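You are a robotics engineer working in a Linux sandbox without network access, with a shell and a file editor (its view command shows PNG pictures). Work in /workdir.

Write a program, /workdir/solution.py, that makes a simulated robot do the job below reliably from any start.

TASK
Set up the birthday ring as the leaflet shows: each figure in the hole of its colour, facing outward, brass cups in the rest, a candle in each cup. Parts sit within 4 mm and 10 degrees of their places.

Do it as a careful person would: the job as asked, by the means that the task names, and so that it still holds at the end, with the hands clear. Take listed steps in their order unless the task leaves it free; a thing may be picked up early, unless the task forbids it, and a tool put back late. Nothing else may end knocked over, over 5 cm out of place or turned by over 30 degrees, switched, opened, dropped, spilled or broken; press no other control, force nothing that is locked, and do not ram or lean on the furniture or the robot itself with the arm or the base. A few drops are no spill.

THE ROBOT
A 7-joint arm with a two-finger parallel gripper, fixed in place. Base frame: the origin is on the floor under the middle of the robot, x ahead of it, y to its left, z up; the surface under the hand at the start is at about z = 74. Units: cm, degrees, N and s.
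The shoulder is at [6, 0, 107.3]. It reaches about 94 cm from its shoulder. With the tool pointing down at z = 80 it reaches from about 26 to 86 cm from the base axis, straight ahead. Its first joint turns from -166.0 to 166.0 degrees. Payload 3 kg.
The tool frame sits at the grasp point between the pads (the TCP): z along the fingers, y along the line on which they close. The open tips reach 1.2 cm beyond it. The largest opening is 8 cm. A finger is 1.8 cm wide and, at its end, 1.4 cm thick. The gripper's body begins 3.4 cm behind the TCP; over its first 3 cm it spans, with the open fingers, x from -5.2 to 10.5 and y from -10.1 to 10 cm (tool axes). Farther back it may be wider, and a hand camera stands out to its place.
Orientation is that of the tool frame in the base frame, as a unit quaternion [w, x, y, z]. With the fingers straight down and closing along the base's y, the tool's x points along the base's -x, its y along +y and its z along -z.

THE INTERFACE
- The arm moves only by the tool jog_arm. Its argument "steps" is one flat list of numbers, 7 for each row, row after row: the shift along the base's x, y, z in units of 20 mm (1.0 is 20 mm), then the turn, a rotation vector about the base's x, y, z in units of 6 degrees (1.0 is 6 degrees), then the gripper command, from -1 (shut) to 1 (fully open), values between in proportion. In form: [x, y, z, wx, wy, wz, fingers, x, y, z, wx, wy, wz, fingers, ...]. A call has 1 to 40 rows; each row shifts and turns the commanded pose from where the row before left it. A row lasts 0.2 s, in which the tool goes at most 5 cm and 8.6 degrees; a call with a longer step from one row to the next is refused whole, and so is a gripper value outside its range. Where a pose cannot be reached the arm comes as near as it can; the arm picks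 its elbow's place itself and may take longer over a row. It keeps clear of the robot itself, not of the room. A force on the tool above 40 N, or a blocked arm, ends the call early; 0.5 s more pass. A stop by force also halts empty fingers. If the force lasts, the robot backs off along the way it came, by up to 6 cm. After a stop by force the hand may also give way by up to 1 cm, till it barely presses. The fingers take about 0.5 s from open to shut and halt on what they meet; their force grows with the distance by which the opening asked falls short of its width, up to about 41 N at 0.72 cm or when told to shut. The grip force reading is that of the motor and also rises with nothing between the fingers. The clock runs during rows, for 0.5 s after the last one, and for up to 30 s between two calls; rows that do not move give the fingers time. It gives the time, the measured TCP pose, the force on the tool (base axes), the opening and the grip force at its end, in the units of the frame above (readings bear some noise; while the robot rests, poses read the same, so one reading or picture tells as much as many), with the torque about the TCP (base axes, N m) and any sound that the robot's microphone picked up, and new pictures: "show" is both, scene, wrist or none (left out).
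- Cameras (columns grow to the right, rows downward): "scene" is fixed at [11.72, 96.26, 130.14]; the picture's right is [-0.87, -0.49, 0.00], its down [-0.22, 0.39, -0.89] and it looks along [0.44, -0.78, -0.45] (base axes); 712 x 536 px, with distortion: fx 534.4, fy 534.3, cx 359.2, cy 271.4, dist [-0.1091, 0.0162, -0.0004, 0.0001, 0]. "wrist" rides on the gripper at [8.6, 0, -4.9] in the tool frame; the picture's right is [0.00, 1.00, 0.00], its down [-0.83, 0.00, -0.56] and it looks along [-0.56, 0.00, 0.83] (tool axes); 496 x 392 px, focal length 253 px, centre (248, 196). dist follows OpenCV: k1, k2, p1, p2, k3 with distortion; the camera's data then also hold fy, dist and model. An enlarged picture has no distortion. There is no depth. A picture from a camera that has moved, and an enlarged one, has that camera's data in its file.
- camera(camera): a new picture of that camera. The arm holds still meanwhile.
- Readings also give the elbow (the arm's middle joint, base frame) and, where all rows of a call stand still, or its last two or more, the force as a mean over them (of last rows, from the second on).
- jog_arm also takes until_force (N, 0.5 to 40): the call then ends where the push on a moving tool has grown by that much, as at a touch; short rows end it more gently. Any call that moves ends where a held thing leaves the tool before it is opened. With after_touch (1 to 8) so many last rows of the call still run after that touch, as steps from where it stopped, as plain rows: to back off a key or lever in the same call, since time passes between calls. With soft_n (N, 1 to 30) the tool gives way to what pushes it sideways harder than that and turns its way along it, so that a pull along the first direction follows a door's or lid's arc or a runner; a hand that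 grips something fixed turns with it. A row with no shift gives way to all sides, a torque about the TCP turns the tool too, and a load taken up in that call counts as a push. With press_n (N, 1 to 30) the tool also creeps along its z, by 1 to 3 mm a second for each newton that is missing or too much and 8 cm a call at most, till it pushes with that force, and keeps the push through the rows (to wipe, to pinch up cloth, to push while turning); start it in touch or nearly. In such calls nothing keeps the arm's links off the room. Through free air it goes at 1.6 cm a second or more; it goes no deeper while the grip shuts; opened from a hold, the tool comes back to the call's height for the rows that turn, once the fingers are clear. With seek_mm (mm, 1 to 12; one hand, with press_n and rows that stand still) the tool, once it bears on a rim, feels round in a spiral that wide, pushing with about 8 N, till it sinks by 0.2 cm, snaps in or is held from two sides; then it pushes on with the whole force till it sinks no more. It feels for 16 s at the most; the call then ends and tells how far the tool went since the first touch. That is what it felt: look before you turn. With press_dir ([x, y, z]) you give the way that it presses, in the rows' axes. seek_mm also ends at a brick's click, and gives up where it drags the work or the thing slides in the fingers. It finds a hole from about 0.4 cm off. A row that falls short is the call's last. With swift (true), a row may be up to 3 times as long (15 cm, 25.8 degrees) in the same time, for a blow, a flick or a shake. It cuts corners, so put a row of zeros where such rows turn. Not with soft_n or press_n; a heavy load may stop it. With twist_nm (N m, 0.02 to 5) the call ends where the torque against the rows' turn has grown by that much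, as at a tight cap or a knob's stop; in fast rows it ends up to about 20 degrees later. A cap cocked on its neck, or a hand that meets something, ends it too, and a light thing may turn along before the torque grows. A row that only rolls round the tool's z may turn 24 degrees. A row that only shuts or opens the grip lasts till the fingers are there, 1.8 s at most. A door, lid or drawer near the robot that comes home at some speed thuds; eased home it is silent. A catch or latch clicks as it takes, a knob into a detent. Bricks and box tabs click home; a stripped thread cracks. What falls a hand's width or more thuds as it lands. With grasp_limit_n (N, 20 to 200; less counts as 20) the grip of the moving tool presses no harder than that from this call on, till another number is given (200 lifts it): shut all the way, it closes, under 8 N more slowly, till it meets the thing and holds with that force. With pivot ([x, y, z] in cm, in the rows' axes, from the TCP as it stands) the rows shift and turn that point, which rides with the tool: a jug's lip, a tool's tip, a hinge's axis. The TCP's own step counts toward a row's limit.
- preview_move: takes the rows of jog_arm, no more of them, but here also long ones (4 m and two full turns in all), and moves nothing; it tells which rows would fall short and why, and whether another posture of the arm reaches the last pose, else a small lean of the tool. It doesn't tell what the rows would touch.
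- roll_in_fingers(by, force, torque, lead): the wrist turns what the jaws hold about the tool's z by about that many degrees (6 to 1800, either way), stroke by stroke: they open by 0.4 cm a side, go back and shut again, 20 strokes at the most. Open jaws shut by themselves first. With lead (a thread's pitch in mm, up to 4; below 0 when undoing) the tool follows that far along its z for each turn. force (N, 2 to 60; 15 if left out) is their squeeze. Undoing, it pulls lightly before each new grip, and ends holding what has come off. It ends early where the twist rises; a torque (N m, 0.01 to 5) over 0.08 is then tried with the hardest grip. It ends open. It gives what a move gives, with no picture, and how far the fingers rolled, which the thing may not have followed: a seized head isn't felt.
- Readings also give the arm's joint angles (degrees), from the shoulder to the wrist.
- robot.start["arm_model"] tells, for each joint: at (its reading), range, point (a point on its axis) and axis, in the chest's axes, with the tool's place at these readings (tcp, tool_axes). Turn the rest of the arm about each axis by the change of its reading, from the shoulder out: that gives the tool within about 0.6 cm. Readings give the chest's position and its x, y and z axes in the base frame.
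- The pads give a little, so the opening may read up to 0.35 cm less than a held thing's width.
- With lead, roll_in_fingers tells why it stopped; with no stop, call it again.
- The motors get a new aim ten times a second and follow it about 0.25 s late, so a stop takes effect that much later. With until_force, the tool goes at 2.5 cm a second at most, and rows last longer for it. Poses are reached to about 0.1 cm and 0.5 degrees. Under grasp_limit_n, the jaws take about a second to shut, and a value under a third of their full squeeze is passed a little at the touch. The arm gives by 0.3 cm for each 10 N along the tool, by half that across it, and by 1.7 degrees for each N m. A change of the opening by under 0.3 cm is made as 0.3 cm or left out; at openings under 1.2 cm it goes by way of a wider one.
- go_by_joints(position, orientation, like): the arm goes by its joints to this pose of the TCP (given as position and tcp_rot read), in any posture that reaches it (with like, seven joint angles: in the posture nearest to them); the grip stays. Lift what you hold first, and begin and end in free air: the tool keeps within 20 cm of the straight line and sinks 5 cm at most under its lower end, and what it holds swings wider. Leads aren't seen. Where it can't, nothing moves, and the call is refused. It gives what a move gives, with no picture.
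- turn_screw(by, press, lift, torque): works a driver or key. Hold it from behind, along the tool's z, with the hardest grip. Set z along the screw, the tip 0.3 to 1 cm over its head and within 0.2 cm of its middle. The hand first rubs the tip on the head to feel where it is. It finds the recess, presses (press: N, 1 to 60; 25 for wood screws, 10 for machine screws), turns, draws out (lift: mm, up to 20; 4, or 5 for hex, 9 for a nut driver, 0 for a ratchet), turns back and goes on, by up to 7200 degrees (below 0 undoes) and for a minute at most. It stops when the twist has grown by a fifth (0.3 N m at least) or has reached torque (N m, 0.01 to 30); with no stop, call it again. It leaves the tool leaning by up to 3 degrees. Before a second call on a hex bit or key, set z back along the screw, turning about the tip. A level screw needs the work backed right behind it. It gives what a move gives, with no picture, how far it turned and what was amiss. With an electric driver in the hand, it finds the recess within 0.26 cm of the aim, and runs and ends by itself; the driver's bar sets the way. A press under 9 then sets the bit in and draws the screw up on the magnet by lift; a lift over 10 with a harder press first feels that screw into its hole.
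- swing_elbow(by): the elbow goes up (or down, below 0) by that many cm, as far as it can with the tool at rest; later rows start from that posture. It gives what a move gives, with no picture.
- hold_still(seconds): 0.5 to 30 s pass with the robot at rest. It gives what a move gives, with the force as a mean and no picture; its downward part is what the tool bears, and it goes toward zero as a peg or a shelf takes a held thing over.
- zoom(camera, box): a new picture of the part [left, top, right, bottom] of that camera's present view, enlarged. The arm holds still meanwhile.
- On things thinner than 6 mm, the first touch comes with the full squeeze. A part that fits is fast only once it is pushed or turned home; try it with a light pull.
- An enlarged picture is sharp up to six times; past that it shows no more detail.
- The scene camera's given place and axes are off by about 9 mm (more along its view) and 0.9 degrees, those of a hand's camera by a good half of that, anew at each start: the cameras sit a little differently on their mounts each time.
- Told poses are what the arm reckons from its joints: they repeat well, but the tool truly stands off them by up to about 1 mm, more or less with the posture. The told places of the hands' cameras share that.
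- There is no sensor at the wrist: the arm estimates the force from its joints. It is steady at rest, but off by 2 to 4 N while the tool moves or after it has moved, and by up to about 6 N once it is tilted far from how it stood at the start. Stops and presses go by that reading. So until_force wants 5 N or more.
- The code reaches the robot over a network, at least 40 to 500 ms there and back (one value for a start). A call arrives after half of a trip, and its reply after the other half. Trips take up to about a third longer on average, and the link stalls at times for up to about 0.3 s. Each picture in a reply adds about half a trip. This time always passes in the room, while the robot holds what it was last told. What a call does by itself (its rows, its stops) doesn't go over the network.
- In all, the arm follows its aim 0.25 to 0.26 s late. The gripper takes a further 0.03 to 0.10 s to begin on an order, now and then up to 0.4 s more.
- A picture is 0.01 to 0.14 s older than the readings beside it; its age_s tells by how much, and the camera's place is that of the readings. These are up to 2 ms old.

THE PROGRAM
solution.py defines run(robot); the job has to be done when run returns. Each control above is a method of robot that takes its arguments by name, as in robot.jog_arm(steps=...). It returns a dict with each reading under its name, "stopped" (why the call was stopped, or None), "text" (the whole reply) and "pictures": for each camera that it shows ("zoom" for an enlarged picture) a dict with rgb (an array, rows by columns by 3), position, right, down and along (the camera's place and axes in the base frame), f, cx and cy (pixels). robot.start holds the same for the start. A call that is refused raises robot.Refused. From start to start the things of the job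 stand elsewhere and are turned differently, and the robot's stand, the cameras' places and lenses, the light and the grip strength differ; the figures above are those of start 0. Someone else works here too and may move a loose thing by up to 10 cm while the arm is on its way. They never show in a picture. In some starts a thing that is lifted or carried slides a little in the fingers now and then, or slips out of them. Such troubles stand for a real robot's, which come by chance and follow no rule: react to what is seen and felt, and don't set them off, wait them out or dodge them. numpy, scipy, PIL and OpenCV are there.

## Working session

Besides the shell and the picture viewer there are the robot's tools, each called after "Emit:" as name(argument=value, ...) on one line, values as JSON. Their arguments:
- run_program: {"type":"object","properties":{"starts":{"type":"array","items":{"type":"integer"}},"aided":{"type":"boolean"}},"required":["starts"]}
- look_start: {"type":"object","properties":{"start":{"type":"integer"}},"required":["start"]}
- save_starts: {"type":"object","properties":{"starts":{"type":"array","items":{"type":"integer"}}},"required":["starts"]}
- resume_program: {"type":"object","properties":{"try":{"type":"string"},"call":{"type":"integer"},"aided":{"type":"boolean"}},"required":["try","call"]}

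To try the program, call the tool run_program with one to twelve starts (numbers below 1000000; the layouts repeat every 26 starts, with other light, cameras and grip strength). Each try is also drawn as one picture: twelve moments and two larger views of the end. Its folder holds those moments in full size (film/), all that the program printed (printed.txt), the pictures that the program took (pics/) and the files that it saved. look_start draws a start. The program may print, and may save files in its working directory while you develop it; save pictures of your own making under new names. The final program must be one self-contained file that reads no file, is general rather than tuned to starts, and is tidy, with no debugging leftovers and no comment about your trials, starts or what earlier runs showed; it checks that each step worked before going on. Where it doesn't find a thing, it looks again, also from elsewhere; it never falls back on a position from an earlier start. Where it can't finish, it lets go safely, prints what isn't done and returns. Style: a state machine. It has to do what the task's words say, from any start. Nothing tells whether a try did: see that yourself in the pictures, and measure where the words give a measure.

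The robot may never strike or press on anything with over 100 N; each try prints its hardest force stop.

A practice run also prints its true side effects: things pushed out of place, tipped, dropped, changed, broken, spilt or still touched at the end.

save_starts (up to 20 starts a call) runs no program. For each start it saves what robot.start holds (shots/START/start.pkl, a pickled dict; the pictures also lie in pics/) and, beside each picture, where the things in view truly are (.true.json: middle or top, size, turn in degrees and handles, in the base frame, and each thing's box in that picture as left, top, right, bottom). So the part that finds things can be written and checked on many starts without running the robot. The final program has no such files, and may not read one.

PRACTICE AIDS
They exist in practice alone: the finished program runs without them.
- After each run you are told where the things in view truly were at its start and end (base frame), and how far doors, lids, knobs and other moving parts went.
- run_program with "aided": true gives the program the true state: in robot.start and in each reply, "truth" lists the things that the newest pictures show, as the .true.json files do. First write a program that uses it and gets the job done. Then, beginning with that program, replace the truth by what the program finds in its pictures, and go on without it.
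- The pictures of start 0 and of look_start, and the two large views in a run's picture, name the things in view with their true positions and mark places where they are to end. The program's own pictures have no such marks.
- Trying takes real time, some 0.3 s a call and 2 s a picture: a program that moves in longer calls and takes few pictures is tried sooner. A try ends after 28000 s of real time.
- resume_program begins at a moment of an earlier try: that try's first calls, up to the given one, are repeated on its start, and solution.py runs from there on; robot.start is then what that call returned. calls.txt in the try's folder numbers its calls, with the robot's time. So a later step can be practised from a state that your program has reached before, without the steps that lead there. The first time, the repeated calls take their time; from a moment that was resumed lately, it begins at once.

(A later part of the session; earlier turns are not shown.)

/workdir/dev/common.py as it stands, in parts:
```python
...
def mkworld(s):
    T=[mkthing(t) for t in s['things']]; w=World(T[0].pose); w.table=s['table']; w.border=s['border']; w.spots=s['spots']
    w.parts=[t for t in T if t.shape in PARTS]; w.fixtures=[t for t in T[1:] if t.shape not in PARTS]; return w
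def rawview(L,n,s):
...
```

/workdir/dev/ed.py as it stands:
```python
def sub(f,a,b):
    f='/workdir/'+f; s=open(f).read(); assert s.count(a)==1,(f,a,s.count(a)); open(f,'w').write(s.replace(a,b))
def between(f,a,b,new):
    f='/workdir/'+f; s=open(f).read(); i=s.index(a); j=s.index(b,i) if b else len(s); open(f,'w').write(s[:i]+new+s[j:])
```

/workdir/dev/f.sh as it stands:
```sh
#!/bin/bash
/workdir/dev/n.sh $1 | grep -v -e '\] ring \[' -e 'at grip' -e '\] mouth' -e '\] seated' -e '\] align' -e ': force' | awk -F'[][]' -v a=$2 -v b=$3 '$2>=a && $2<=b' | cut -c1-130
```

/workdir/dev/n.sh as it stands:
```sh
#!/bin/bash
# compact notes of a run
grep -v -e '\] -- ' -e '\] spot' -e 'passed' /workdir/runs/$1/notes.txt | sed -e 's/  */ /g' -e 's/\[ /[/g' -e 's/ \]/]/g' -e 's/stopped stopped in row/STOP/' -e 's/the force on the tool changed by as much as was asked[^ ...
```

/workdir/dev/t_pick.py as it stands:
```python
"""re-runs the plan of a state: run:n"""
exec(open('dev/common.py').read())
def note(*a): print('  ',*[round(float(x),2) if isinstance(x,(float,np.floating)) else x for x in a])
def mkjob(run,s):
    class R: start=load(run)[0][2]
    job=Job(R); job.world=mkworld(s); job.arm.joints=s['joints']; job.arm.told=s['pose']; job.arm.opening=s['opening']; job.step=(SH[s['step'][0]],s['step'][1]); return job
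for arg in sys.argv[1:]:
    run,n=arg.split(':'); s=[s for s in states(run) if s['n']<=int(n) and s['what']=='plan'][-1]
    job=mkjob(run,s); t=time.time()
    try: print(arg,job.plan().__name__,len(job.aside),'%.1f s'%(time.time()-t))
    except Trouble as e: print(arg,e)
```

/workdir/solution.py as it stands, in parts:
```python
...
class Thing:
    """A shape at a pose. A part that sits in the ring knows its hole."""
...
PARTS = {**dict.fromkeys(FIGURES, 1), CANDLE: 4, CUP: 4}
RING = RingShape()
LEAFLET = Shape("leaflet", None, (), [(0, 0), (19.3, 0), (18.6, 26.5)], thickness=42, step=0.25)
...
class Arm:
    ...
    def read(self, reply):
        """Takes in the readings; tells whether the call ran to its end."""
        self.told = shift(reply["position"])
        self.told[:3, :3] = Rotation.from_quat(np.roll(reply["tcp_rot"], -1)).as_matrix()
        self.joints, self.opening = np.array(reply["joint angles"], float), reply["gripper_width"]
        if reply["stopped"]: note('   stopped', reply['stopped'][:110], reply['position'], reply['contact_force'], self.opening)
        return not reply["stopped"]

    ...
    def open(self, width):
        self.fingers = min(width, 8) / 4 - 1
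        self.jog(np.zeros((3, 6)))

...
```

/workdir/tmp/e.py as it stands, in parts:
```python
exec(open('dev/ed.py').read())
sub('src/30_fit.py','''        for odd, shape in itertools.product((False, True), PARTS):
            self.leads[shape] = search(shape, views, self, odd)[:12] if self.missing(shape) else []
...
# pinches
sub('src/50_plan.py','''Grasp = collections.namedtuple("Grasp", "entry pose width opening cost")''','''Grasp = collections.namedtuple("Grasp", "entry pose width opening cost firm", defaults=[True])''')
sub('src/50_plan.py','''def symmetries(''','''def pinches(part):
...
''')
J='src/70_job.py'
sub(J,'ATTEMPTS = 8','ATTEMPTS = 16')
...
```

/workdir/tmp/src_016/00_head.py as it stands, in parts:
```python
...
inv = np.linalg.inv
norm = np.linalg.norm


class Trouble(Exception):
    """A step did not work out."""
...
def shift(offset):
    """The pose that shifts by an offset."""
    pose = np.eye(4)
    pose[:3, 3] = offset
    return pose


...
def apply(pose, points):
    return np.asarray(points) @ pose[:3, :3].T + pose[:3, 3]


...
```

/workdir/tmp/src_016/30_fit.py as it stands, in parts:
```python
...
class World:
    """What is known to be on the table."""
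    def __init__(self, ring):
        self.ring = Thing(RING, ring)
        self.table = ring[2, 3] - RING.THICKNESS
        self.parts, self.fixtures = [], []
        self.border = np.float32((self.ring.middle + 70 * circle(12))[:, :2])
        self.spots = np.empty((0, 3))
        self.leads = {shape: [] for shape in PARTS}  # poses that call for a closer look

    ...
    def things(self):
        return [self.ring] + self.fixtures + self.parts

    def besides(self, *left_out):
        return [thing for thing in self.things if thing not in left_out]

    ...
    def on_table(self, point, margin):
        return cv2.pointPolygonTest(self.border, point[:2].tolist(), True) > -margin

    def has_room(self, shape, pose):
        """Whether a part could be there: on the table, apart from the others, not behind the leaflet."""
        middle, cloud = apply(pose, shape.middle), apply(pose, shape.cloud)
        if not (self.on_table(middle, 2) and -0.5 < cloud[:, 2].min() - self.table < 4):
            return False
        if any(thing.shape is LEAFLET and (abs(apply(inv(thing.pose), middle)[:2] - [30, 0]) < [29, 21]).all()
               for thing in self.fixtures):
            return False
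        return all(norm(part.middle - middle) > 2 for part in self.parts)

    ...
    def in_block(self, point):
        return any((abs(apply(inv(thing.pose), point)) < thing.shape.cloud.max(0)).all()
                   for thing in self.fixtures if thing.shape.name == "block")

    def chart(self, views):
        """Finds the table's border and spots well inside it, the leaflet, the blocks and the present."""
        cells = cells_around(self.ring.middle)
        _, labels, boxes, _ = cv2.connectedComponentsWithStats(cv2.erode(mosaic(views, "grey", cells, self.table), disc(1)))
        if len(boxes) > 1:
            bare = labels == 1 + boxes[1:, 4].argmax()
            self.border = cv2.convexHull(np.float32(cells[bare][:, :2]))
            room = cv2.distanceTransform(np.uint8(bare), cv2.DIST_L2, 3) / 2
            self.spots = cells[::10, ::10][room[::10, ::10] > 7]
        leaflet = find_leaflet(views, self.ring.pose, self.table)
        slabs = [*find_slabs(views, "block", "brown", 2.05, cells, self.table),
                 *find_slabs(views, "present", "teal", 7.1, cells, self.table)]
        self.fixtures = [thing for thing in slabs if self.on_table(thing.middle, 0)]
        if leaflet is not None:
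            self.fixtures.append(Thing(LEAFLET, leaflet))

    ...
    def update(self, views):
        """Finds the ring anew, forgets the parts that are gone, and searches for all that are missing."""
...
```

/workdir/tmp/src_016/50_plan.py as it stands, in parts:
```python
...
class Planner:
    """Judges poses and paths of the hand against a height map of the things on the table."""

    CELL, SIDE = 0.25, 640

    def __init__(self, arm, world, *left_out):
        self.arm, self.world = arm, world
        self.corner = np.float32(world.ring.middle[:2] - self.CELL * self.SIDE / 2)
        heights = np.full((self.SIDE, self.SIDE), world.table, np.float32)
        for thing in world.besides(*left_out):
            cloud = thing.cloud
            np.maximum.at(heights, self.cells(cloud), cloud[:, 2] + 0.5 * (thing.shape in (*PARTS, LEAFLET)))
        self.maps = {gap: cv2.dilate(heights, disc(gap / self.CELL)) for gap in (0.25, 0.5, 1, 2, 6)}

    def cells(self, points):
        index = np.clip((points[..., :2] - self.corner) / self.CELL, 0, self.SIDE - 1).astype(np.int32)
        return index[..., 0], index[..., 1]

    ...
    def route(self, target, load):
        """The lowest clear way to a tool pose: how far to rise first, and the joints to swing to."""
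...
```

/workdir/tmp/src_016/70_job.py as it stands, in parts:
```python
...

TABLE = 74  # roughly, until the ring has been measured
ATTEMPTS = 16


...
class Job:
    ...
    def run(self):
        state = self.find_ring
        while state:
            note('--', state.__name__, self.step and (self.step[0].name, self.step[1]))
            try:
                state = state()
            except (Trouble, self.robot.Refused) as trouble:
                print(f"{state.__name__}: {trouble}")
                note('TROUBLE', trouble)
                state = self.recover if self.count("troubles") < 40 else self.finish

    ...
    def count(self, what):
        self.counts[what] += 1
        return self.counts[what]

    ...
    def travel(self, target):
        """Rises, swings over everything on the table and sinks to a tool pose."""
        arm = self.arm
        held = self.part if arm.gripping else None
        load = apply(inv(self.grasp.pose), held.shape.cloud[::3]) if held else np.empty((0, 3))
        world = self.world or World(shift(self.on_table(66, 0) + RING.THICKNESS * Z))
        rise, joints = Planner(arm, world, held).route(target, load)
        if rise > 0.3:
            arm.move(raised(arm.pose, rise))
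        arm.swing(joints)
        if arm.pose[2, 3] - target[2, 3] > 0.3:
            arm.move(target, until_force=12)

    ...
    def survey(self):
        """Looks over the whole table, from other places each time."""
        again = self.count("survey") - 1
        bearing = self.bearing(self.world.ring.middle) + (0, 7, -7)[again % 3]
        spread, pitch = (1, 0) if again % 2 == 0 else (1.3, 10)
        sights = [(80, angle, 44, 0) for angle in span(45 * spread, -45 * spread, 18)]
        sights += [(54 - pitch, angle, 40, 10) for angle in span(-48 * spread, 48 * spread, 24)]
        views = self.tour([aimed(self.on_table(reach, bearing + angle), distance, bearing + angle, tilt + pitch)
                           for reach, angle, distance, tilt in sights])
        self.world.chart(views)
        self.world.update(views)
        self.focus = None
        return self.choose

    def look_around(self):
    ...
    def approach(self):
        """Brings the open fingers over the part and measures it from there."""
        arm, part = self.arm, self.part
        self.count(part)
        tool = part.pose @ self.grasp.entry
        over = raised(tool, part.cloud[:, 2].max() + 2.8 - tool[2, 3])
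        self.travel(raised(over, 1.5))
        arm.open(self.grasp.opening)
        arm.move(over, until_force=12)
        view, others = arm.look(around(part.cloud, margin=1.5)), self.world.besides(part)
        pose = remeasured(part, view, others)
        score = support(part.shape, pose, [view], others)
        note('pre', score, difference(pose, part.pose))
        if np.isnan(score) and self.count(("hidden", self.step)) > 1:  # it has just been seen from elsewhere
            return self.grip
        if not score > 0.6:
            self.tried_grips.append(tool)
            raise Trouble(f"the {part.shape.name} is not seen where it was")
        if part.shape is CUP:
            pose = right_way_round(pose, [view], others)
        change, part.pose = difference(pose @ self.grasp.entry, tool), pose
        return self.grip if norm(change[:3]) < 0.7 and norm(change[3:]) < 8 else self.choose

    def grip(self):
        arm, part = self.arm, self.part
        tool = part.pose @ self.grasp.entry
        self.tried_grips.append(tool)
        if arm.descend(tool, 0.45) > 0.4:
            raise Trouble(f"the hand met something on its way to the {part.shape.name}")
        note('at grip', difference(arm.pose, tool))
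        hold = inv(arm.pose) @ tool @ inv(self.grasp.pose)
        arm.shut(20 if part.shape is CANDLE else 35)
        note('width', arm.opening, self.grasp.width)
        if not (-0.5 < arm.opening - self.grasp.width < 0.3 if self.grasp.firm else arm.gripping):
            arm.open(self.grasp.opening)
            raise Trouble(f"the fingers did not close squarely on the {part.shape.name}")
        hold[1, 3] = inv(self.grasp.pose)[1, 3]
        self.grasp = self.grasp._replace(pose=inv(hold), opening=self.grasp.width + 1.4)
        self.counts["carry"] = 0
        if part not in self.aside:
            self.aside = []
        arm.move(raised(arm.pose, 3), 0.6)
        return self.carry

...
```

Emit:
run_program(starts=[208,210,212,215,216,217,220,222,227,230,232,233], aided=true)

```text
start 208: the program ran to its end; ended at 1041 s after 612 calls; force stops 0; side effects: none; picture: runs/017_start208/film.png
truly, at the start (base frame, cm): birthday ring middle [68.8, 14.5, 75.0], turned -101.0 degrees; wooden number middle [80.1, 39.7, 77.9], turned -72.0 degrees; wooden tree middle [46.7, 41.8, 75.0], turned -90.0 degrees; wooden toadstool middle [43.0, 34.1, 77.2], turned -149.0 degrees; wooden heart middle [75.1, 52.8, 77.3], turned -62.0 degrees; wooden star middle [69.6, 60.9, 77.5], turned -27.0 degrees; brass cup middle [41.2, -15.4, 75.6], turned -119.0 degrees; beeswax candle middle [64.3, -4.3, 79.0], turned -90.0 degrees; brass cup middle [77.4, -18.0, 75.6], turned -43.0 degrees; beeswax candle middle [64.3, -10.1, 79.0], turned -90.0 degrees; brass cup middle [49.4, -1.0, 75.6], turned 32.0 degrees; beeswax candle middle [64.3, -15.9, 79.0], turned -90.0 degrees; brass cup middle [49.8, -26.5, 75.6], turned -166.0 degrees; beeswax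 candle middle [64.3, -21.7, 79.0], turned -90.0 degrees; candle block middle [60.5, -13.0, 75.0], turned -90.0 degrees
truly, at the end (base frame, cm): birthday ring middle [68.8, 14.5, 75.0], turned -101.0 degrees; wooden number middle [59.1, 16.9, 78.5], turned -102.0 degrees; wooden tree middle [77.4, 9.4, 78.5], turned -121.0 degrees; wooden toadstool middle [65.3, 5.2, 77.8], turned -21.0 degrees; wooden heart middle [68.9, 24.5, 77.9], turned 0.0 degrees; wooden star middle [78.7, 16.2, 78.1], turned -81.0 degrees; brass cup middle [75.3, 22.1, 76.2], turned 171.0 degrees; beeswax candle middle [60.2, 9.7, 80.8], turned -75.0 degrees; brass cup middle [72.1, 5.1, 76.2], turned 21.0 degrees; beeswax candle middle [72.1, 5.1, 80.8], turned -56.0 degrees; brass cup middle [60.1, 9.7, 76.2], turned 17.0 degrees; beeswax candle middle [62.5, 22.2, 80.8], turned -54.0 degrees; brass cup middle [62.5, 22.3, 76.2], turned -176.0 degrees; beeswax candle middle [75.3, 22.1, 80.8], turned -55.0 degrees; leaflet middle [94.7, 14.6, 87.3], turned -89.0 degrees; candle block middle [60.5, -13.0, 75.0], turned -90.0 degrees
carry: injected
carry: injected
carry: injected
carry: injected
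approach: the candle is not seen where it was
The ring is set up.

start 210: the program ran to its end; ended at 1167 s after 656 calls; force stops 0; side effects: none; picture: runs/017_start210/film.png
truly, at the start (base frame, cm): birthday ring middle [70.7, -0.4, 75.0], turned 88.0 degrees; wooden number middle [73.3, 20.4, 77.9], turned 46.0 degrees; wooden tree middle [56.1, 45.2, 77.9], turned 86.0 degrees; wooden toadstool middle [74.6, 45.7, 77.2], turned -2.0 degrees; wooden heart middle [72.9, 33.5, 77.3], turned 127.0 degrees; wooden star middle [46.1, 27.1, 77.5], turned -127.0 degrees; brass cup middle [47.6, -36.2, 75.6], turned -142.0 degrees; beeswax candle middle [64.3, -19.3, 79.0], turned -90.0 degrees; brass cup middle [46.3, -20.8, 75.6], turned 48.0 degrees; beeswax candle middle [64.3, -25.1, 79.0], turned -90.0 degrees; brass cup middle [73.4, -23.9, 75.6], turned 8.0 degrees; beeswax candle middle [64.3, -30.9, 79.0], turned -90.0 degrees; brass cup middle [82.1, -34.9, 75.6], turned -65.0 degrees; beeswax candle middle [64.3, -36.7, 79.0], turned -90.0 degrees; figure block middle [60.5, 27.0, 75.0], turned -90.0 degrees
truly, at the end (base frame, cm): birthday ring middle [70.7, -0.4, 75.0], turned 88.0 degrees; wooden number middle [80.7, -1.2, 78.5], turned 88.0 degrees; wooden tree middle [61.4, 3.3, 78.5], turned 69.0 degrees; wooden toadstool middle [72.7, 9.4, 77.8], turned 168.0 degrees; wooden heart middle [72.1, -10.2, 77.9], turned 8.0 degrees; wooden star middle [61.2, -3.5, 78.1], turned 109.0 degrees; brass cup middle [65.5, -8.9, 76.2], turned -139.0 degrees; beeswax candle middle [78.5, 5.8, 80.8], turned -63.0 degrees; brass cup middle [78.5, 5.8, 76.2], turned 131.0 degrees; beeswax candle middle [65.9, 8.4,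 80.8], turned -47.0 degrees; brass cup middle [78.2, -7.0, 76.2], turned 13.0 degrees; beeswax candle middle [78.2, -7.0, 80.8], turned -100.0 degrees; brass cup middle [65.9, 8.4, 76.2], turned 174.0 degrees; beeswax candle middle [65.5, -8.9, 80.8], turned -62.0 degrees; leaflet middle [95.4, -0.5, 87.3], turned -90.0 degrees; candle block middle [60.5, -28.0, 75.0], turned -90.0 degrees
carry: injected
carry: injected
carry: injected
carry: injected
carry: injected
The ring is set up.

start 212: the program ran to its end; ended at 773 s after 465 calls; force stops 0; side effects: none; picture: runs/017_start212/film.png
truly, at the start (base frame, cm): birthday ring middle [65.1, 16.2, 75.0], turned -88.0 degrees; wooden number middle [43.8, 53.4, 77.9], turned 179.0 degrees; wooden tree middle [69.9, 45.1, 77.9], turned -168.0 degrees; wooden toadstool middle [66.2, 61.1, 77.2], turned -153.0 degrees; wooden heart middle [76.8, 34.6, 77.3], turned 111.0 degrees; wooden star middle [48.5, 40.9, 77.5], turned -25.0 degrees; brass cup middle [39.9, -22.7, 75.6], turned 116.0 degrees; beeswax candle middle [64.3, -4.3, 79.0], turned -90.0 degrees; brass cup middle [45.6, -19.5, 75.6], turned 167.0 degrees; beeswax candle middle [64.3, -10.1, 79.0], turned -90.0 degrees; brass cup middle [77.7, -15.5, 75.6], turned -46.0 degrees; beeswax candle middle [64.3, -15.9, 79.0], turned -90.0 degrees; brass cup middle [40.2, -7.2, 75.6], turned 24.0 degrees; beeswax candle middle [64.3, -21.7, 79.0], turned -90.0 degrees; candle block middle [60.5, -13.0, 75.0], turned -90.0 degrees
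truly, at the end (base frame, cm): birthday ring middle [65.1, 16.2, 75.0], turned -88.0 degrees; wooden number middle [55.1, 16.4, 78.5], turned -88.0 degrees; wooden tree middle [74.6, 13.1, 78.5], turned -108.0 degrees; wooden toadstool middle [63.6, 6.4, 77.8], turned 171.0 degrees; wooden heart middle [63.0, 26.0, 77.9], turned -168.0 degrees; wooden star middle [74.3, 20.0, 78.1], turned -68.0 degrees; brass cup middle [57.2, 22.3, 76.2], turned -146.0 degrees; beeswax candle middle [57.6, 9.5, 80.8], turned -78.0 degrees; brass cup middle [69.8, 25.1, 76.2], turned 169.0 degrees; beeswax candle middle [70.4, 7.7, 80.8], turned -73.0 degrees; brass cup middle [70.4, 7.7, 76.2], turned -1.0 degrees; beeswax candle middle [69.7, 25.1, 80.8], turned -58.0 degrees; brass cup middle [57.6, 9.5, 76.2], turned -11.0 degrees; beeswax candle middle [57.2, 22.3, 80.8], turned -47.0 degrees; leaflet middle [92.3, 23.2, 87.3], turned -96.0 degrees; candle block middle [60.5, -13.0, 75.0], turned -90.0 degrees
carry: injected
carry: injected
carry: injected
The ring is set up.

start 215: the program ran to its end; ended at 888 s after 534 calls; force stops 0; side effects: none; picture: runs/017_start215/film.png
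truly, at the start (base frame, cm): birthday ring middle [64.0, 14.9, 75.0], turned -91.0 degrees; wooden number middle [79.6, 39.6, 77.9], turned 62.0 degrees; wooden tree middle [38.1, 39.6, 77.9], turned 155.0 degrees; wooden toadstool middle [50.4, 40.7, 77.2], turned -57.0 degrees; wooden heart middle [72.0, 32.9, 77.3], turned 137.0 degrees; wooden star middle [42.7, 49.1, 77.5], turned 61.0 degrees; brass cup middle [53.2, -28.3, 75.6], turned -1.0 degrees; beeswax candle middle [64.3, -4.3, 79.0], turned -90.0 degrees; brass cup middle [82.1, -26.3, 75.6], turned -69.0 degrees; beeswax candle middle [64.3, -10.1, 79.0], turned -90.0 degrees; brass cup middle [73.2, -5.8, 75.6], turned 97.0 degrees; beeswax candle middle [64.3, -15.9, 79.0], turned -90.0 degrees; brass cup middle [43.1, -15.7, 75.6], turned -38.0 degrees; beeswax candle middle [64.3, -21.7, 79.0], turned -90.0 degrees; candle block middle [60.5, -13.0, 75.0], turned -90.0 degrees
truly, at the end (base frame, cm): birthday ring middle [64.0, 14.9, 75.0], turned -91.0 degrees; wooden number middle [54.0, 15.7, 78.5], turned -92.0 degrees; wooden tree middle [73.3, 11.2, 78.5], turned 69.0 degrees; wooden toadstool middle [61.9, 5.1, 77.8], turned -12.0 degrees; wooden heart middle [62.5, 24.8, 77.9], turned -172.0 degrees; wooden star middle [73.4, 18.1, 78.1], turned 109.0 degrees; brass cup middle [69.2, 23.3, 76.2], turned 28.0 degrees; beeswax candle middle [56.5, 21.5, 80.8], turned 142.0 degrees; brass cup middle [56.5, 21.5, 76.2], turned -168.0 degrees; beeswax candle middle [56.0, 8.6, 80.8], turned -67.0 degrees; brass cup middle [56.1, 8.6, 76.2], turned -105.0 degrees; beeswax candle middle [68.8, 6.1, 80.8], turned -77.0 degrees; brass cup middle [68.8, 6.0, 76.2], turned 35.0 degrees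; beeswax candle middle [69.2, 23.3, 80.8], turned -46.0 degrees; leaflet middle [93.0, 20.4, 87.3], turned -90.0 degrees; candle block middle [60.5, -13.0, 75.0], turned -90.0 degrees
carry: injected
carry: injected
approach: the cup is not seen where it was
carry: injected
The ring is set up.

start 216: the program ran to its end; ended at 818 s after 517 calls; force stops 0; side effects: none; picture: runs/017_start216/film.png
truly, at the start (base frame, cm): birthday ring middle [68.6, 19.5, 75.0], turned -1.0 degrees; wooden number middle [74.4, 44.8, 77.9], turned 89.0 degrees; wooden tree middle [46.2, 25.1, 77.9], turned 22.0 degrees; wooden toadstool middle [50.6, 60.4, 77.2], turned -42.0 degrees; wooden heart middle [38.7, 38.2, 77.3], turned -151.0 degrees; wooden star middle [65.9, 60.8, 77.5], turned -163.0 degrees; brass cup middle [55.7, -27.0, 75.6], turned -45.0 degrees; beeswax candle middle [64.3, 0.7, 79.0], turned -90.0 degrees; brass cup middle [48.0, 0.5, 75.6], turned -101.0 degrees; beeswax candle middle [64.3, -5.1, 79.0], turned -90.0 degrees; brass cup middle [70.8, -20.9, 75.6], turned 136.0 degrees; beeswax candle middle [64.3, -10.9, 79.0], turned -90.0 degrees; brass cup middle [75.7, 0.2, 75.6], turned -131.0 degrees; beeswax candle middle [64.3, -16.7, 79.0], turned -90.0 degrees; candle block middle [60.5, -8.0, 75.0], turned -90.0 degrees
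truly, at the end (base frame, cm): birthday ring middle [68.6, 19.5, 75.0], turned -1.0 degrees; wooden number middle [67.9, 9.5, 78.5], turned 0.0 degrees; wooden tree middle [72.1, 28.9, 78.5], turned 159.0 degrees; wooden toadstool middle [78.5, 17.7, 77.8], turned -100.0 degrees; wooden heart middle [58.7, 17.9, 77.9], turned 99.0 degrees; wooden star middle [65.3, 28.9, 78.1], turned 19.0 degrees; brass cup middle [62.1, 11.9, 76.2], turned 94.0 degrees; beeswax candle middle [75.0, 11.8, 80.8], turned -81.0 degrees; brass cup middle [77.3, 24.4, 76.2], turned -42.0 degrees; beeswax candle middle [77.3, 24.4, 80.8], turned -61.0 degrees; brass cup middle [60.0, 24.6, 76.2], turned -167.0 degrees; beeswax candle middle [60.0, 24.5, 80.8], turned -61.0 degrees; brass cup middle [75.0, 11.8, 76.2], turned 132.0 degrees; beeswax candle middle [62.1, 12.0, 80.8], turned -71.0 degrees; leaflet middle [94.5, 15.9, 87.3], turned -92.0 degrees; candle block middle [60.5, -8.0, 75.0], turned -90.0 degrees
carry: injected
carry: injected
carry: injected
The ring is set up.

start 217: the program ran to its end; ended at 868 s after 563 calls; force stops 0; side effects: none; picture: runs/017_start217/film.png
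truly, at the start (base frame, cm): birthday ring middle [61.3, 10.0, 75.0], turned -5.0 degrees; wooden number middle [61.4, 53.9, 77.9], turned -179.0 degrees; wooden tree middle [74.6, 39.2, 77.9], turned -170.0 degrees; wooden toadstool middle [74.7, 45.2, 77.2], turned -65.0 degrees; wooden heart middle [39.6, 16.9, 77.3], turned -43.0 degrees; wooden star middle [68.8, 31.6, 77.5], turned 13.0 degrees; brass cup middle [68.6, -28.7, 75.6], turned 126.0 degrees; beeswax candle middle [58.5, -8.4, 79.0], turned -87.0 degrees; brass cup middle [65.8, -35.5, 75.6], turned -144.0 degrees; beeswax candle middle [58.9, -14.2, 79.0], turned -87.0 degrees; brass cup middle [76.7, -26.8, 75.6], turned -108.0 degrees; beeswax candle middle [59.2, -20.0, 79.0], turned -87.0 degrees; brass cup middle [79.7, -18.7, 75.6], turned -43.0 degrees; beeswax candle middle [59.6, -25.8, 79.0], turned -87.0 degrees; candle block middle [55.3, -17.3, 75.0], turned -87.0 degrees
truly, at the end (base frame, cm): birthday ring middle [61.3, 10.0, 75.0], turned -5.0 degrees; wooden number middle [60.0, 0.1, 78.5], turned -4.0 degrees; wooden tree middle [65.4, 19.1, 78.5], turned 155.0 degrees; wooden toadstool middle [71.0, 7.4, 77.8], turned -104.0 degrees; wooden heart middle [51.3, 9.0, 77.9], turned -85.0 degrees; wooden star middle [58.6, 19.6, 78.1], turned 15.0 degrees; brass cup middle [70.3, 14.2, 76.2], turned 99.0 degrees; beeswax candle middle [67.0, 1.8, 80.8], turned -81.0 degrees; brass cup middle [54.2, 2.9, 76.2], turned 34.0 degrees; beeswax candle middle [70.3, 14.2, 80.8], turned -61.0 degrees; brass cup middle [53.0, 15.7, 76.2], turned 112.0 degrees; beeswax candle middle [53.0, 15.6, 80.8], turned -47.0 degrees; brass cup middle [67.0, 1.8, 76.2], turned -8.0 degrees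; beeswax candle middle [54.2, 2.9, 80.8], turned -57.0 degrees; leaflet middle [88.2, 11.0, 87.3], turned -89.0 degrees; candle block middle [55.3, -17.3, 75.0], turned -87.0 degrees
carry: injected
carry: injected
carry: injected
carry: a swing was stopped
The ring is set up.

start 220: the program ran to its end; ended at 871 s after 550 calls; force stops 0; side effects: none; picture: runs/017_start220/film.png
truly, at the start (base frame, cm): birthday ring middle [66.6, 19.3, 75.0], turned -95.0 degrees; wooden number middle [70.9, 48.7, 74.9], turned -89.0 degrees; wooden tree middle [73.8, 58.2, 77.9], turned -142.0 degrees; wooden toadstool middle [74.0, 41.0, 77.2], turned -33.0 degrees; wooden heart middle [43.3, 25.8, 77.3], turned -174.0 degrees; wooden star middle [66.0, 62.3, 77.5], turned 68.0 degrees; brass cup middle [49.1, -12.6, 75.6], turned 174.0 degrees; beeswax candle middle [64.2, -1.5, 79.0], turned -90.0 degrees; brass cup middle [74.6, 1.7, 75.6], turned 158.0 degrees; beeswax candle middle [64.3, -7.3, 79.0], turned -90.0 degrees; brass cup middle [49.3, -5.1, 75.6], turned 97.0 degrees; beeswax candle middle [64.3, -13.1, 79.0], turned -90.0 degrees; brass cup middle [79.7, -5.6, 75.6], turned 26.0 degrees; beeswax candle middle [64.3, -18.9, 79.0], turned -90.0 degrees; candle block middle [60.5, -10.2, 75.0], turned -90.0 degrees
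truly, at the end (base frame, cm): birthday ring middle [66.7, 19.3, 75.0], turned -95.0 degrees; wooden number middle [56.7, 20.7, 78.5], turned -96.0 degrees; wooden tree middle [75.7, 15.0, 78.5], turned -115.0 degrees; wooden toadstool middle [64.0, 9.7, 77.8], turned -15.0 degrees; wooden heart middle [65.8, 29.3, 77.9], turned -175.0 degrees; wooden star middle [76.3, 21.9, 78.1], turned -75.0 degrees; brass cup middle [59.6, 26.4, 76.2], turned -96.0 degrees; beeswax candle middle [58.5, 13.5, 80.8], turned -70.0 degrees; brass cup middle [58.4, 13.5, 76.2], turned 147.0 degrees; beeswax candle middle [70.9, 10.2, 80.8], turned -80.0 degrees; brass cup middle [72.4, 27.5, 76.2], turned 107.0 degrees; beeswax candle middle [72.4, 27.4, 80.8], turned -58.0 degrees; brass cup middle [70.9, 10.2, 76.2], turned 97.0 degrees; beeswax candle middle [59.6, 26.4, 80.8], turned -45.0 degrees; leaflet middle [92.2, 23.4, 87.3], turned -91.0 degrees; candle block middle [60.5, -10.2, 75.0], turned -90.0 degrees
carry: injected
carry: injected
The ring is set up.

start 222: the program ran to its end; ended at 922 s after 547 calls; force stops 0; side effects: none; picture: runs/017_start222/film.png
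truly, at the start (base frame, cm): birthday ring middle [67.4, 20.4, 75.0], turned -94.0 degrees; wooden number middle [36.9, 30.8, 77.9], turned -48.0 degrees; wooden tree middle [47.3, 52.0, 77.9], turned 177.0 degrees; wooden toadstool middle [77.0, 51.3, 77.2], turned 2.0 degrees; wooden heart middle [45.9, 17.9, 77.3], turned -103.0 degrees; wooden star middle [72.6, 39.9, 77.5], turned 2.0 degrees; brass cup middle [49.0, -25.3, 75.6], turned 21.0 degrees; beeswax candle middle [62.7, 1.3, 79.0], turned -89.0 degrees; brass cup middle [43.7, 10.8, 75.6], turned 8.0 degrees; beeswax candle middle [62.8, -4.5, 79.0], turned -89.0 degrees; brass cup middle [79.0, -15.0, 75.6], turned 66.0 degrees; beeswax candle middle [62.9, -10.3, 79.0], turned -89.0 degrees; brass cup middle [69.5, -8.4, 75.6], turned -129.0 degrees; beeswax candle middle [63.0, -16.1, 79.0], turned -89.0 degrees; candle block middle [59.1, -7.4, 75.0], turned -89.0 degrees
truly, at the end (base frame, cm): birthday ring middle [67.4, 20.4, 75.0], turned -94.0 degrees; wooden number middle [57.5, 21.5, 78.5], turned -94.0 degrees; wooden tree middle [76.6, 16.4, 78.5], turned -114.0 degrees; wooden toadstool middle [65.0, 10.7, 77.8], turned -13.0 degrees; wooden heart middle [66.4, 30.4, 77.9], turned -174.0 degrees; wooden star middle [77.0, 23.2, 78.1], turned -74.0 degrees; brass cup middle [60.2, 27.4, 76.2], turned 157.0 degrees; beeswax candle middle [59.4, 14.5, 80.8], turned -83.0 degrees; brass cup middle [59.3, 14.5, 76.2], turned -61.0 degrees; beeswax candle middle [71.8, 11.5, 80.8], turned -77.0 degrees; brass cup middle [73.0, 28.7, 76.2], turned -178.0 degrees; beeswax candle middle [73.0, 28.7, 80.8], turned -38.0 degrees; brass cup middle [71.8, 11.4, 76.2], turned -129.0 degrees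; beeswax candle middle [60.2, 27.3, 80.8], turned -44.0 degrees; leaflet middle [93.6, 14.0, 87.3], turned -88.0 degrees; candle block middle [59.2, -7.9, 75.0], turned -89.0 degrees
carry: injected
grip: the fingers did not close squarely on the toadstool
grip: the fingers did not close squarely on the toadstool
carry: injected
carry: injected
The ring is set up.

start 227: the program ran to its end; ended at 820 s after 495 calls; force stops 0; side effects: none; picture: runs/017_start227/film.png
truly, at the start (base frame, cm): birthday ring middle [65.7, 8.8, 75.0], turned -83.0 degrees; wooden number middle [73.8, 30.4, 77.9], turned 158.0 degrees; wooden tree middle [52.6, 55.2, 77.9], turned 170.0 degrees; wooden toadstool middle [46.9, 46.0, 77.2], turned -41.0 degrees; wooden heart middle [78.8, 45.9, 77.3], turned -44.0 degrees; wooden star middle [43.1, 28.2, 77.5], turned 23.0 degrees; brass cup middle [43.5, 16.0, 75.6], turned -109.0 degrees; beeswax candle middle [64.3, -9.3, 79.0], turned -90.0 degrees; brass cup middle [72.8, -12.2, 75.6], turned 161.0 degrees; beeswax candle middle [64.3, -15.1, 79.0], turned -90.0 degrees; brass cup middle [42.2, -0.8, 75.6], turned 45.0 degrees; beeswax candle middle [64.3, -20.9, 79.0], turned -90.0 degrees; brass cup middle [49.6, -24.8, 75.6], turned -38.0 degrees; beeswax candle middle [64.3, -26.7, 79.0], turned -90.0 degrees; candle block middle [60.5, -18.0, 75.0], turned -90.0 degrees
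truly, at the end (base frame, cm): birthday ring middle [65.7, 8.8, 75.0], turned -83.0 degrees; wooden number middle [55.7, 8.1, 78.5], turned -83.0 degrees; wooden tree middle [75.4, 6.5, 78.5], turned 77.0 degrees; wooden toadstool middle [65.1, -1.2, 77.8], turned 177.0 degrees; wooden heart middle [62.8, 18.4, 77.9], turned 16.0 degrees; wooden star middle [74.6, 13.3, 78.1], turned -63.0 degrees; brass cup middle [71.7, 0.8, 76.2], turned -87.0 degrees; beeswax candle middle [58.8, 1.5, 80.8], turned -82.0 degrees; brass cup middle [58.8, 1.5, 76.2], turned 150.0 degrees; beeswax candle middle [71.7, 0.8, 80.8], turned -69.0 degrees; brass cup middle [69.7, 17.9, 76.2], turned 35.0 degrees; beeswax candle middle [69.7, 17.9, 80.8], turned -54.0 degrees; brass cup middle [57.3, 14.2, 76.2], turned -137.0 degrees; beeswax candle middle [57.4, 14.2, 80.8], turned -45.0 degrees; leaflet middle [92.3, 17.1, 87.3], turned -90.0 degrees; candle block middle [60.5, -18.0, 75.0], turned -90.0 degrees
carry: injected
carry: injected
carry: injected
The ring is set up.

start 230: the program ran to its end; ended at 1220 s after 761 calls; force stops 0; side effects: none; picture: runs/017_start230/film.png
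truly, at the start (base frame, cm): birthday ring middle [52.3, -39.9, 75.0], turned -135.0 degrees; wooden number middle [74.2, -1.3, 77.9], turned -127.0 degrees; wooden tree middle [56.0, -8.9, 77.9], turned 39.0 degrees; wooden toadstool middle [71.1, -32.5, 77.2], turned -34.0 degrees; wooden heart middle [52.6, -14.9, 77.3], turned 116.0 degrees; wooden star middle [88.0, -27.8, 77.5], turned 31.0 degrees; brass cup middle [43.4, -24.5, 75.6], turned 165.0 degrees; beeswax candle middle [38.9, -52.0, 79.0], turned -135.0 degrees; brass cup middle [41.9, -62.5, 75.6], turned -71.0 degrees; beeswax candle middle [34.8, -56.1, 79.0], turned -135.0 degrees; brass cup middle [24.4, -70.9, 75.6], turned -2.0 degrees; beeswax candle middle [30.7, -60.2, 79.0], turned -135.0 degrees; brass cup middle [28.7, -44.0, 75.6], turned 112.0 degrees; beeswax candle middle [26.6, -64.3, 79.0], turned -135.0 degrees; candle block middle [30.1, -55.5, 75.0], turned -135.0 degrees; figure block middle [68.9, -16.6, 75.0], turned -135.0 degrees
truly, at the end (base frame, cm): birthday ring middle [52.3, -39.9, 75.0], turned -135.0 degrees; wooden number middle [45.6, -32.6, 78.5], turned -135.0 degrees; wooden tree middle [56.6, -49.0, 78.5], turned 23.0 degrees; wooden toadstool middle [44.2, -45.7, 77.8], turned 126.0 degrees; wooden heart middle [58.0, -31.7, 77.9], turned 146.0 degrees; wooden star middle [61.4, -44.1, 78.1], turned 65.0 degrees; brass cup middle [42.4, -39.2, 76.2], turned 160.0 degrees; beeswax candle middle [42.4, -39.2, 80.8], turned -118.0 degrees; brass cup middle [49.8, -49.5, 76.2], turned -41.0 degrees; beeswax candle middle [49.8, -49.6, 80.8], turned -119.0 degrees; brass cup middle [51.4, -30.0, 76.2], turned -174.0 degrees; beeswax candle middle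 [51.4, -30.0, 80.8], turned -32.0 degrees; brass cup middle [62.0, -37.3, 76.2], turned 78.0 degrees; beeswax candle middle [62.0, -37.2, 80.8], turned -90.0 degrees; leaflet middle [69.0, -62.6, 87.3], turned -133.0 degrees; candle block middle [30.1, -55.5, 75.0], turned -135.0 degrees
carry: injected
carry: injected
carry: injected
carry: injected
carry: injected
carry: injected
carry: injected
approach: there is no clear way
carry: injected
The ring is set up.

start 232: the program ran to its end; ended at 912 s after 549 calls; force stops 0; side effects: none; picture: runs/017_start232/film.png
truly, at the start (base frame, cm): birthday ring middle [64.2, 13.4, 75.0], turned -88.0 degrees; wooden number middle [63.6, 60.3, 77.9], turned 130.0 degrees; wooden tree middle [48.1, 56.3, 75.0], turned -134.0 degrees; wooden toadstool middle [49.5, 38.3, 77.2], turned 81.0 degrees; wooden heart middle [50.4, 31.0, 77.3], turned -9.0 degrees; wooden star middle [72.0, 47.8, 77.5], turned -39.0 degrees; brass cup middle [69.5, -3.9, 75.6], turned 20.0 degrees; beeswax candle middle [61.3, -3.9, 79.0], turned -87.0 degrees; brass cup middle [45.2, -27.2, 75.6], turned 178.0 degrees; beeswax candle middle [61.6, -9.7, 79.0], turned -87.0 degrees; brass cup middle [76.6, -9.6, 75.6], turned -40.0 degrees; beeswax candle middle [61.9, -15.5, 79.0], turned -87.0 degrees; brass cup middle [48.5, -14.0, 75.4], turned -143.0 degrees; beeswax candle middle [62.1, -21.3, 79.0], turned -87.0 degrees; figure block middle [60.5, 42.0, 75.0], turned -90.0 degrees; candle block middle [57.9, -12.8, 75.0], turned -87.0 degrees
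truly, at the end (base frame, cm): birthday ring middle [64.2, 13.4, 75.0], turned -88.0 degrees; wooden number middle [54.2, 13.5, 78.5], turned -86.0 degrees; wooden tree middle [73.7, 10.3, 78.5], turned -108.0 degrees; wooden toadstool middle [62.8, 3.5, 77.8], turned -7.0 degrees; wooden heart middle [62.1, 23.2, 77.9], turned 13.0 degrees; wooden star middle [73.4, 17.2, 78.1], turned -67.0 degrees; brass cup middle [56.8, 6.7, 76.2], turned -12.0 degrees; beeswax candle middle [56.3, 19.5, 80.8], turned -42.0 degrees; brass cup middle [68.8, 22.2, 76.2], turned -163.0 degrees; beeswax candle middle [56.8, 6.7, 80.8], turned -74.0 degrees; brass cup middle [69.5, 4.9, 76.2], turned 5.0 degrees; beeswax candle middle [69.5, 4.9, 80.8], turned -70.0 degrees; brass cup middle [56.3, 19.5, 76.2], turned -8.0 degrees; beeswax candle middle [68.8, 22.3, 80.8], turned -40.0 degrees; leaflet middle [90.3, 22.0, 87.3], turned -90.0 degrees; candle block middle [57.9, -12.8, 75.0], turned -87.0 degrees
carry: injected
carry: injected
carry: injected
The ring is set up.

start 233: the program ran to its end; ended at 1133 s after 746 calls; force stops 0; side effects: none; picture: runs/017_start233/film.png
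truly, at the start (base frame, cm): birthday ring middle [63.6, 12.6, 75.0], turned -91.0 degrees; wooden number middle [73.4, 28.6, 77.9], turned 169.0 degrees; wooden tree middle [73.0, 37.9, 77.9], turned -117.0 degrees; wooden toadstool middle [74.3, 52.3, 77.2], turned 44.0 degrees; wooden heart middle [41.0, 23.4, 77.3], turned -128.0 degrees; wooden star middle [46.9, 54.3, 77.5], turned -172.0 degrees; brass cup middle [49.8, -34.3, 75.6], turned 112.0 degrees; beeswax candle middle [65.8, -5.8, 79.0], turned -89.0 degrees; brass cup middle [76.9, -8.1, 75.6], turned -137.0 degrees; beeswax candle middle [65.9, -11.6, 79.0], turned -89.0 degrees; brass cup middle [45.5, 11.3, 75.6], turned -106.0 degrees; beeswax candle middle [66.1, -17.4, 79.0], turned -89.0 degrees; brass cup middle [41.9, -14.5, 75.6], turned 58.0 degrees; beeswax candle middle [66.2, -23.2, 79.0], turned -89.0 degrees; candle block middle [62.2, -14.6, 75.0], turned -89.0 degrees
truly, at the end (base frame, cm): birthday ring middle [63.5, 12.5, 75.0], turned -91.0 degrees; wooden number middle [53.5, 13.2, 78.5], turned -91.0 degrees; wooden tree middle [72.8, 8.8, 78.5], turned -111.0 degrees; wooden toadstool middle [61.6, 2.7, 77.8], turned -12.0 degrees; wooden heart middle [62.0, 22.3, 77.9], turned -171.0 degrees; wooden star middle [73.0, 15.7, 78.1], turned -71.0 degrees; brass cup middle [68.7, 21.1, 76.2], turned -128.0 degrees; beeswax candle middle [55.7, 6.1, 80.8], turned 153.0 degrees; brass cup middle [68.4, 3.7, 76.2], turned 96.0 degrees; beeswax candle middle [68.4, 3.6, 80.8], turned -75.0 degrees; brass cup middle [55.7, 6.2, 76.2], turned -141.0 degrees; beeswax candle middle [68.7, 21.1, 80.8], turned -60.0 degrees; brass cup middle [56.0, 19.1, 76.2], turned 64.0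 degrees; beeswax candle middle [56.0, 19.0, 80.8], turned -39.0 degrees; leaflet middle [88.0, 26.0, 87.3], turned -90.0 degrees; candle block middle [62.2, -14.6, 75.0], turned -89.0 degrees
carry: injected
grip: a move was stopped
approach: the number is not seen where it was
carry: injected
carry: injected
carry: injected
carry: injected
grip: a move was stopped
The ring is set up.
```

```bash
cd /workdir; cat > dev/tr2.sh <<'E'
#!/bin/bash
/workdir/dev/f.sh $1 0 9999 | grep -v 'TROUBLE injected' | grep -v -e '\] block' -e '\] present' -e '\] leaflet' | grep -B${2:-4} -A${3:-2} TROUBLE
E
chmod +x dev/tr2.sh; for r in 208 215 222 230 233; do echo == $r; dev/tr2.sh 017_start$r; done
```

```text
== 208
[552] insert [-0.03 0.05 -0.16 -0.08 0.11 0.07]
[556] check 0.94 [0.09 0.46]
[556] plan candle [53.77 -35.35 74.66] 90.66 [1.2 4. 0.75 1.] tilt 20.66 70.0 True
[564] pre 0.03 [1.34 0.06 -0. 0.03 -0.05 4.85]
[564] TROUBLE the candle is not seen where it was
[576] found candle 0.96 [51.05 -29.87 74.63] 90.08 39.94 False
[576] plan candle [51.05 -29.87 74.63] 90.08 [1.2 4. 0.75 1.] tilt 5.08 85.0 True
== 215
[329] insert [0.04 -0.03 -0.09 -0.22 -0.06 -0.28]
[333] check 0.86 [0.05 0.15]
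[333] plan cup [82.22 -26.3 75.66] 117.79 [3.29 6. 4.75 1.] tilt 12.21 130.0 False
[340] pre 0.47 [0.57 0.63 0.01 -9.15 5.3 -19.9]
[340] TROUBLE the cup is not seen where it was
[351] found cup 0.9 [82.22 -26.22 75.61] 0.42 0.0 False
[351] plan cup [82.23 -26.23 75.6] 0.75 [1.8 4.5 0. 1.] tilt 4.28 5.0 True
== 222
[152] found toadstool 0.94 [59.41 6.12 75.63] 78.84 -57.12 True
[152] plan toadstool [59.41 6.12 75.63] 78.84 [6.28 8. 6.12 1.] tilt 3.11 80.17 False
[158] pre 0.9 [-0. -0.03 0.01 0.33 -0.57 0.49]
[160] width 2.52 6.28
[161] TROUBLE the fingers did not close squarely on the toadstool
[172] found toadstool 0.99 [56.75 5.99 75.65] 76.26 128.89 True
[172] plan toadstool [56.75 5.99 75.65] 76.26 [6.28 8. 6.12 1.] tilt 2.63 77.77 False
[178] pre 0.94 [-0.01 -0.06 0.01 0.31 -0.42 0.53]
[180] width 0.0 6.28
[181] TROUBLE the fingers did not close squarely on the toadstool
[192] gone candle [62.73 1.45 79.02] 0.5
[192] gone candle [62.81 -4.38 79.04] 0.31
== 230
[684] hold 0.97 [0.01 -0. -0. 0.01 -0.05 -0.]
[685] insert [0.01 0.01 -0.09 0.21 0.14 0.32]
[689] check 0.92 [0.09 0.43]
[689] plan candle [-7.89 -55.09 74.72] 90.78 [1.2 4. 1.4 1.] tilt 15.78 75.0 True
[689] TROUBLE there is no clear way
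[701] found candle 0.98 [-7.79 -55.09 74.75] 90.26 20.5 False
[701] plan candle [-7.79 -55.09 74.75] 90.26 [1.2 4. 0.75 1.] tilt 20.26 70.0 True
== 233
[231] plan toadstool [74.32 52.43 77.32] 0.65 [1.19 4. 0. 1.] tilt 25.62 25.0 True
[239] pre 0.94 [-0. -0.06 0.03 -0.32 0.12 -0.73]
[241] width 1.16 1.19
[242] STOP 6: the held thing left the tool; the commanded pose is now the measured one [74.21, 52.19, 82.37] [-0.6, 0.6, -2.9] 0.0
[242] TROUBLE a move was stopped
[254] found toadstool 0.92 [74.44 47.42 75.08] 97.73 -41.71 False
[254] plan toadstool [74.44 47.42 75.08] 97.73 [4.58 7. 3.55 1.] tilt 12.2 86.12 False
--
[320] press {'soft_n': 3} [0.06 0.04 -0.07 0.02 0.33 -0.57]
[324] check 0.85 [0.13 0.46]
[324] plan number [39.24 47.74 75.3] 92.51 [5.46 8. 5.92 1.] tilt 4.6 89.09 False
[331] pre 0.53 [0.09 0.01 -0.03 -0.01 -0.02 -2.69]
[331] TROUBLE the number is not seen where it was
[342] found number 0.96 [39.26 47.8 75.06] 96.06 -161.2 False
[342] plan number [39.26 47.8 75.06] 96.06 [4.2 7. 2.25 1.] tilt 26.06 70.0 False
--
[616] plan candle [59.34 -4.17 76.76] 90.55 [1.2 4. 0.75 1.] tilt 5.55 85.0 True
[622] pre 0.96 [-0.08 -0.02 -0.02 0. -0.05 0.09]
[624] width 1.12 1.2
[625] STOP 4: the held thing left the tool; the commanded pose is now the measured one [56.96, -4.38, 80.08] [-0.4, -0.5, -2.5] 0.
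[625] TROUBLE a move was stopped
[636] found candle 0.98 [59.19 -4.05 76.69] 90.72 -88.09 True
[636] plan candle [59.19 -4.05 76.69] 90.72 [1.2 4. 1.4 1.] tilt 5.72 85.0 True
```

```bash
cd /workdir && python3 - <<'P'
exec(open('dev/ed.py').read())
f='src/70_job.py'
sub(f,'''        self.count(part)
        tool = part.pose @ self.grasp.entry
''','''        tool = part.pose @ self.grasp.entry
        self.tried_grips.append(tool)
        self.count(part)
''')
sub(f,'''            self.tried_grips.append(tool)
            raise Trouble(f"the {part.shape.name} is not seen''','''            raise Trouble(f"the {part.shape.name} is not seen''')
sub(f,'''        self.tried_grips.append(tool)
        if arm.descend''','''        if arm.descend''')
sub(f,'''        world = self.world or World(shift(self.on_table(66, 0) + RING.THICKNESS * Z))
        rise, joints = Planner(arm, world, held).route(target, load)
''','''        rise, joints = Planner(arm, self.world, held).route(target, load)
''')
sub(f,'''TABLE = 74  # roughly, until the ring has been measured
ATTEMPTS = 16
''','''ATTEMPTS = 16  # at one step, before it is given up
TROUBLES = 40  # in all, before the job is given up
''')
sub(f,'self.count("troubles") < 40','self.count("troubles") < TROUBLES')
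sub(f,'except (Trouble, self.robot.Refused) as trouble:','except (Trouble, self.robot.Refused, ValueError, cv2.error) as trouble:')
sub(f,'''        self.world.update(views)
        self.focus = None
        return self.choose
''','''        self.world.update(views)
        self.focus = None
        return self.choose if self.world.leaflet or again > 1 else self.survey
''')
sub('src/00_head.py','''norm = np.linalg.norm
''','''norm = np.linalg.norm

TABLE = 74  # its rough height, until the ring has been measured
''')
f='src/50_plan.py'
sub(f,'''    CELL, SIDE = 0.25, 640
''','''    CELL, REACH = 0.25, 120
''')
between(f,'        self.corner = ','            cloud = thing.cloud','''        heights = np.full([round(2 * self.REACH / self.CELL) + 1] * 2, world.table if world else TABLE, np.float32)
        for thing in world.besides(*left_out) if world else ():
''')
sub(f,'''        index = np.clip((points[..., :2] - self.corner) / self.CELL, 0, self.SIDE - 1).astype(np.int32)
''','''        index = (np.clip(points[..., :2] + self.REACH, 0, 2 * self.REACH) / self.CELL).astype(np.int32)
''')
f='src/30_fit.py'
sub(f,'''        self.parts, self.fixtures = [], []
''','''        self.parts, self.slabs, self.leaflet = [], [], None
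''')
sub(f,'''        return [self.ring] + self.fixtures + self.parts
''','''        return [thing for thing in (self.ring, *self.slabs, self.leaflet, *self.parts) if thing]
''')
between(f,'        if any(thing.shape is LEAFLET and','            return False\n        return all(','''        if self.leaflet and (abs(apply(inv(self.leaflet.pose), middle)[:2] - [30, 0]) < [29, 21]).all():
''')
sub(f,'for thing in self.fixtures if thing.shape.name == "block")','for thing in self.slabs if thing.shape.name == "block")')
sub(f,'''        self.fixtures = [thing for thing in slabs''','''        self.slabs = [thing for thing in slabs''')
sub(f,'''            self.fixtures.append(Thing(LEAFLET, leaflet))''','''            self.leaflet = Thing(LEAFLET, leaflet)''')
sub('dev/common.py','w.fixtures=[t for t in T[1:] if t.shape not in PARTS]','w.slabs=[t for t in T[1:] if t.shape not in PARTS and t.shape is not LEAFLET]; w.leaflet=next((t for t in T if t.shape is LEAFLET),None)')
P
grep -n fixtures src/*.py; dev/build.sh final; python3 -m pyflakes solution.py; python3 -m pycodestyle --version; awk 'length>120{print FILENAME": "FNR": "length": "$0}' solution.py; python3 dev/t_pick.py 017_start230:689 017_start222:152 016_start113:285
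```

```text
1674 lines
solution.py: 210: 121:             points, outward = np.vstack([points, rim]), np.vstack([outward, unit(np.cross(rim - eye, np.cross(Z, rim)))])
solution.py: 223: 133:         return points[[not any(cv2.pointPolygonTest(polygon, (x, z), False) > 0 for x, y, z in ray if abs(y) < 0.6) for ray in rays]]
solution.py: 463: 124:     stages = [(r, shape.colour if r > 0.2 else None) for r in (1.4, 1.0, 0.8, 0.6, 0.4, 0.3, 0.2, 0.12, 0.06) if r <= reach]
solution.py: 573: 122:     _, labels, boxes, centres = cv2.connectedComponentsWithStats(cv2.morphologyEx(mask, cv2.MORPH_CLOSE, np.ones((3, 3))))
solution.py: 602: 126:         pose = fit(shape, nudged(rated[1] @ shift(shape.middle), change) @ shift(-shape.middle), views, things, FREE / 4, 0.2)
solution.py: 636: 124:         alike = sum(norm(apply(other, shape.middle) - middle) < 2.5 and other[:3, 2] @ pose[:3, 2] > 0.9 for other in tried)
solution.py: 731: 123:     border = np.array([y * Y for y in span(-19, 19, 3.5)] + [s * 21 * Y + h * up for s in (-1, 1) for h in (3, 7, 11, 15)])
solution.py: 845: 124:         _, labels, boxes, _ = cv2.connectedComponentsWithStats(cv2.erode(mosaic(views, "grey", cells, self.table), disc(1)))
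solution.py: 884: 121:         self.leads = {shape: search(shape, views, self, odd=True)[:12] if self.missing(shape) else [] for shape in PARTS}
solution.py: 1126: 126:         bother = abs(norm((spots - self.arm.kinematics.shoulder)[:, :2], axis=1) - 58) + norm(spots - part.middle, axis=1) / 3
solution.py: 1620: 126:         part.pose = fit(part.shape, part.pose, [view], others, SEATED, 0.2) if self.direct else remeasured(part, view, others)
   plan candle [ -7.89 -55.09  74.72] 90.78 [1.2 4.  1.4 1. ] tilt 15.78 75.0 True
017_start230:689 approach 0 2.4 s
   plan toadstool [59.41  6.12 75.63] 78.84 [6.28 8.   6.12 1.  ] tilt 3.11 80.17 False
017_start222:152 approach 0 1.3 s
   plan cup [ 63.65 -22.73  75.29] 66.33 [3.22 4.5  4.48 0.  ] tilt 0.0 66.33 False
016_start113:285 approach 0 0.5 s
python3.13: No module named pyflakes
python3.13: No module named pycodestyle
```

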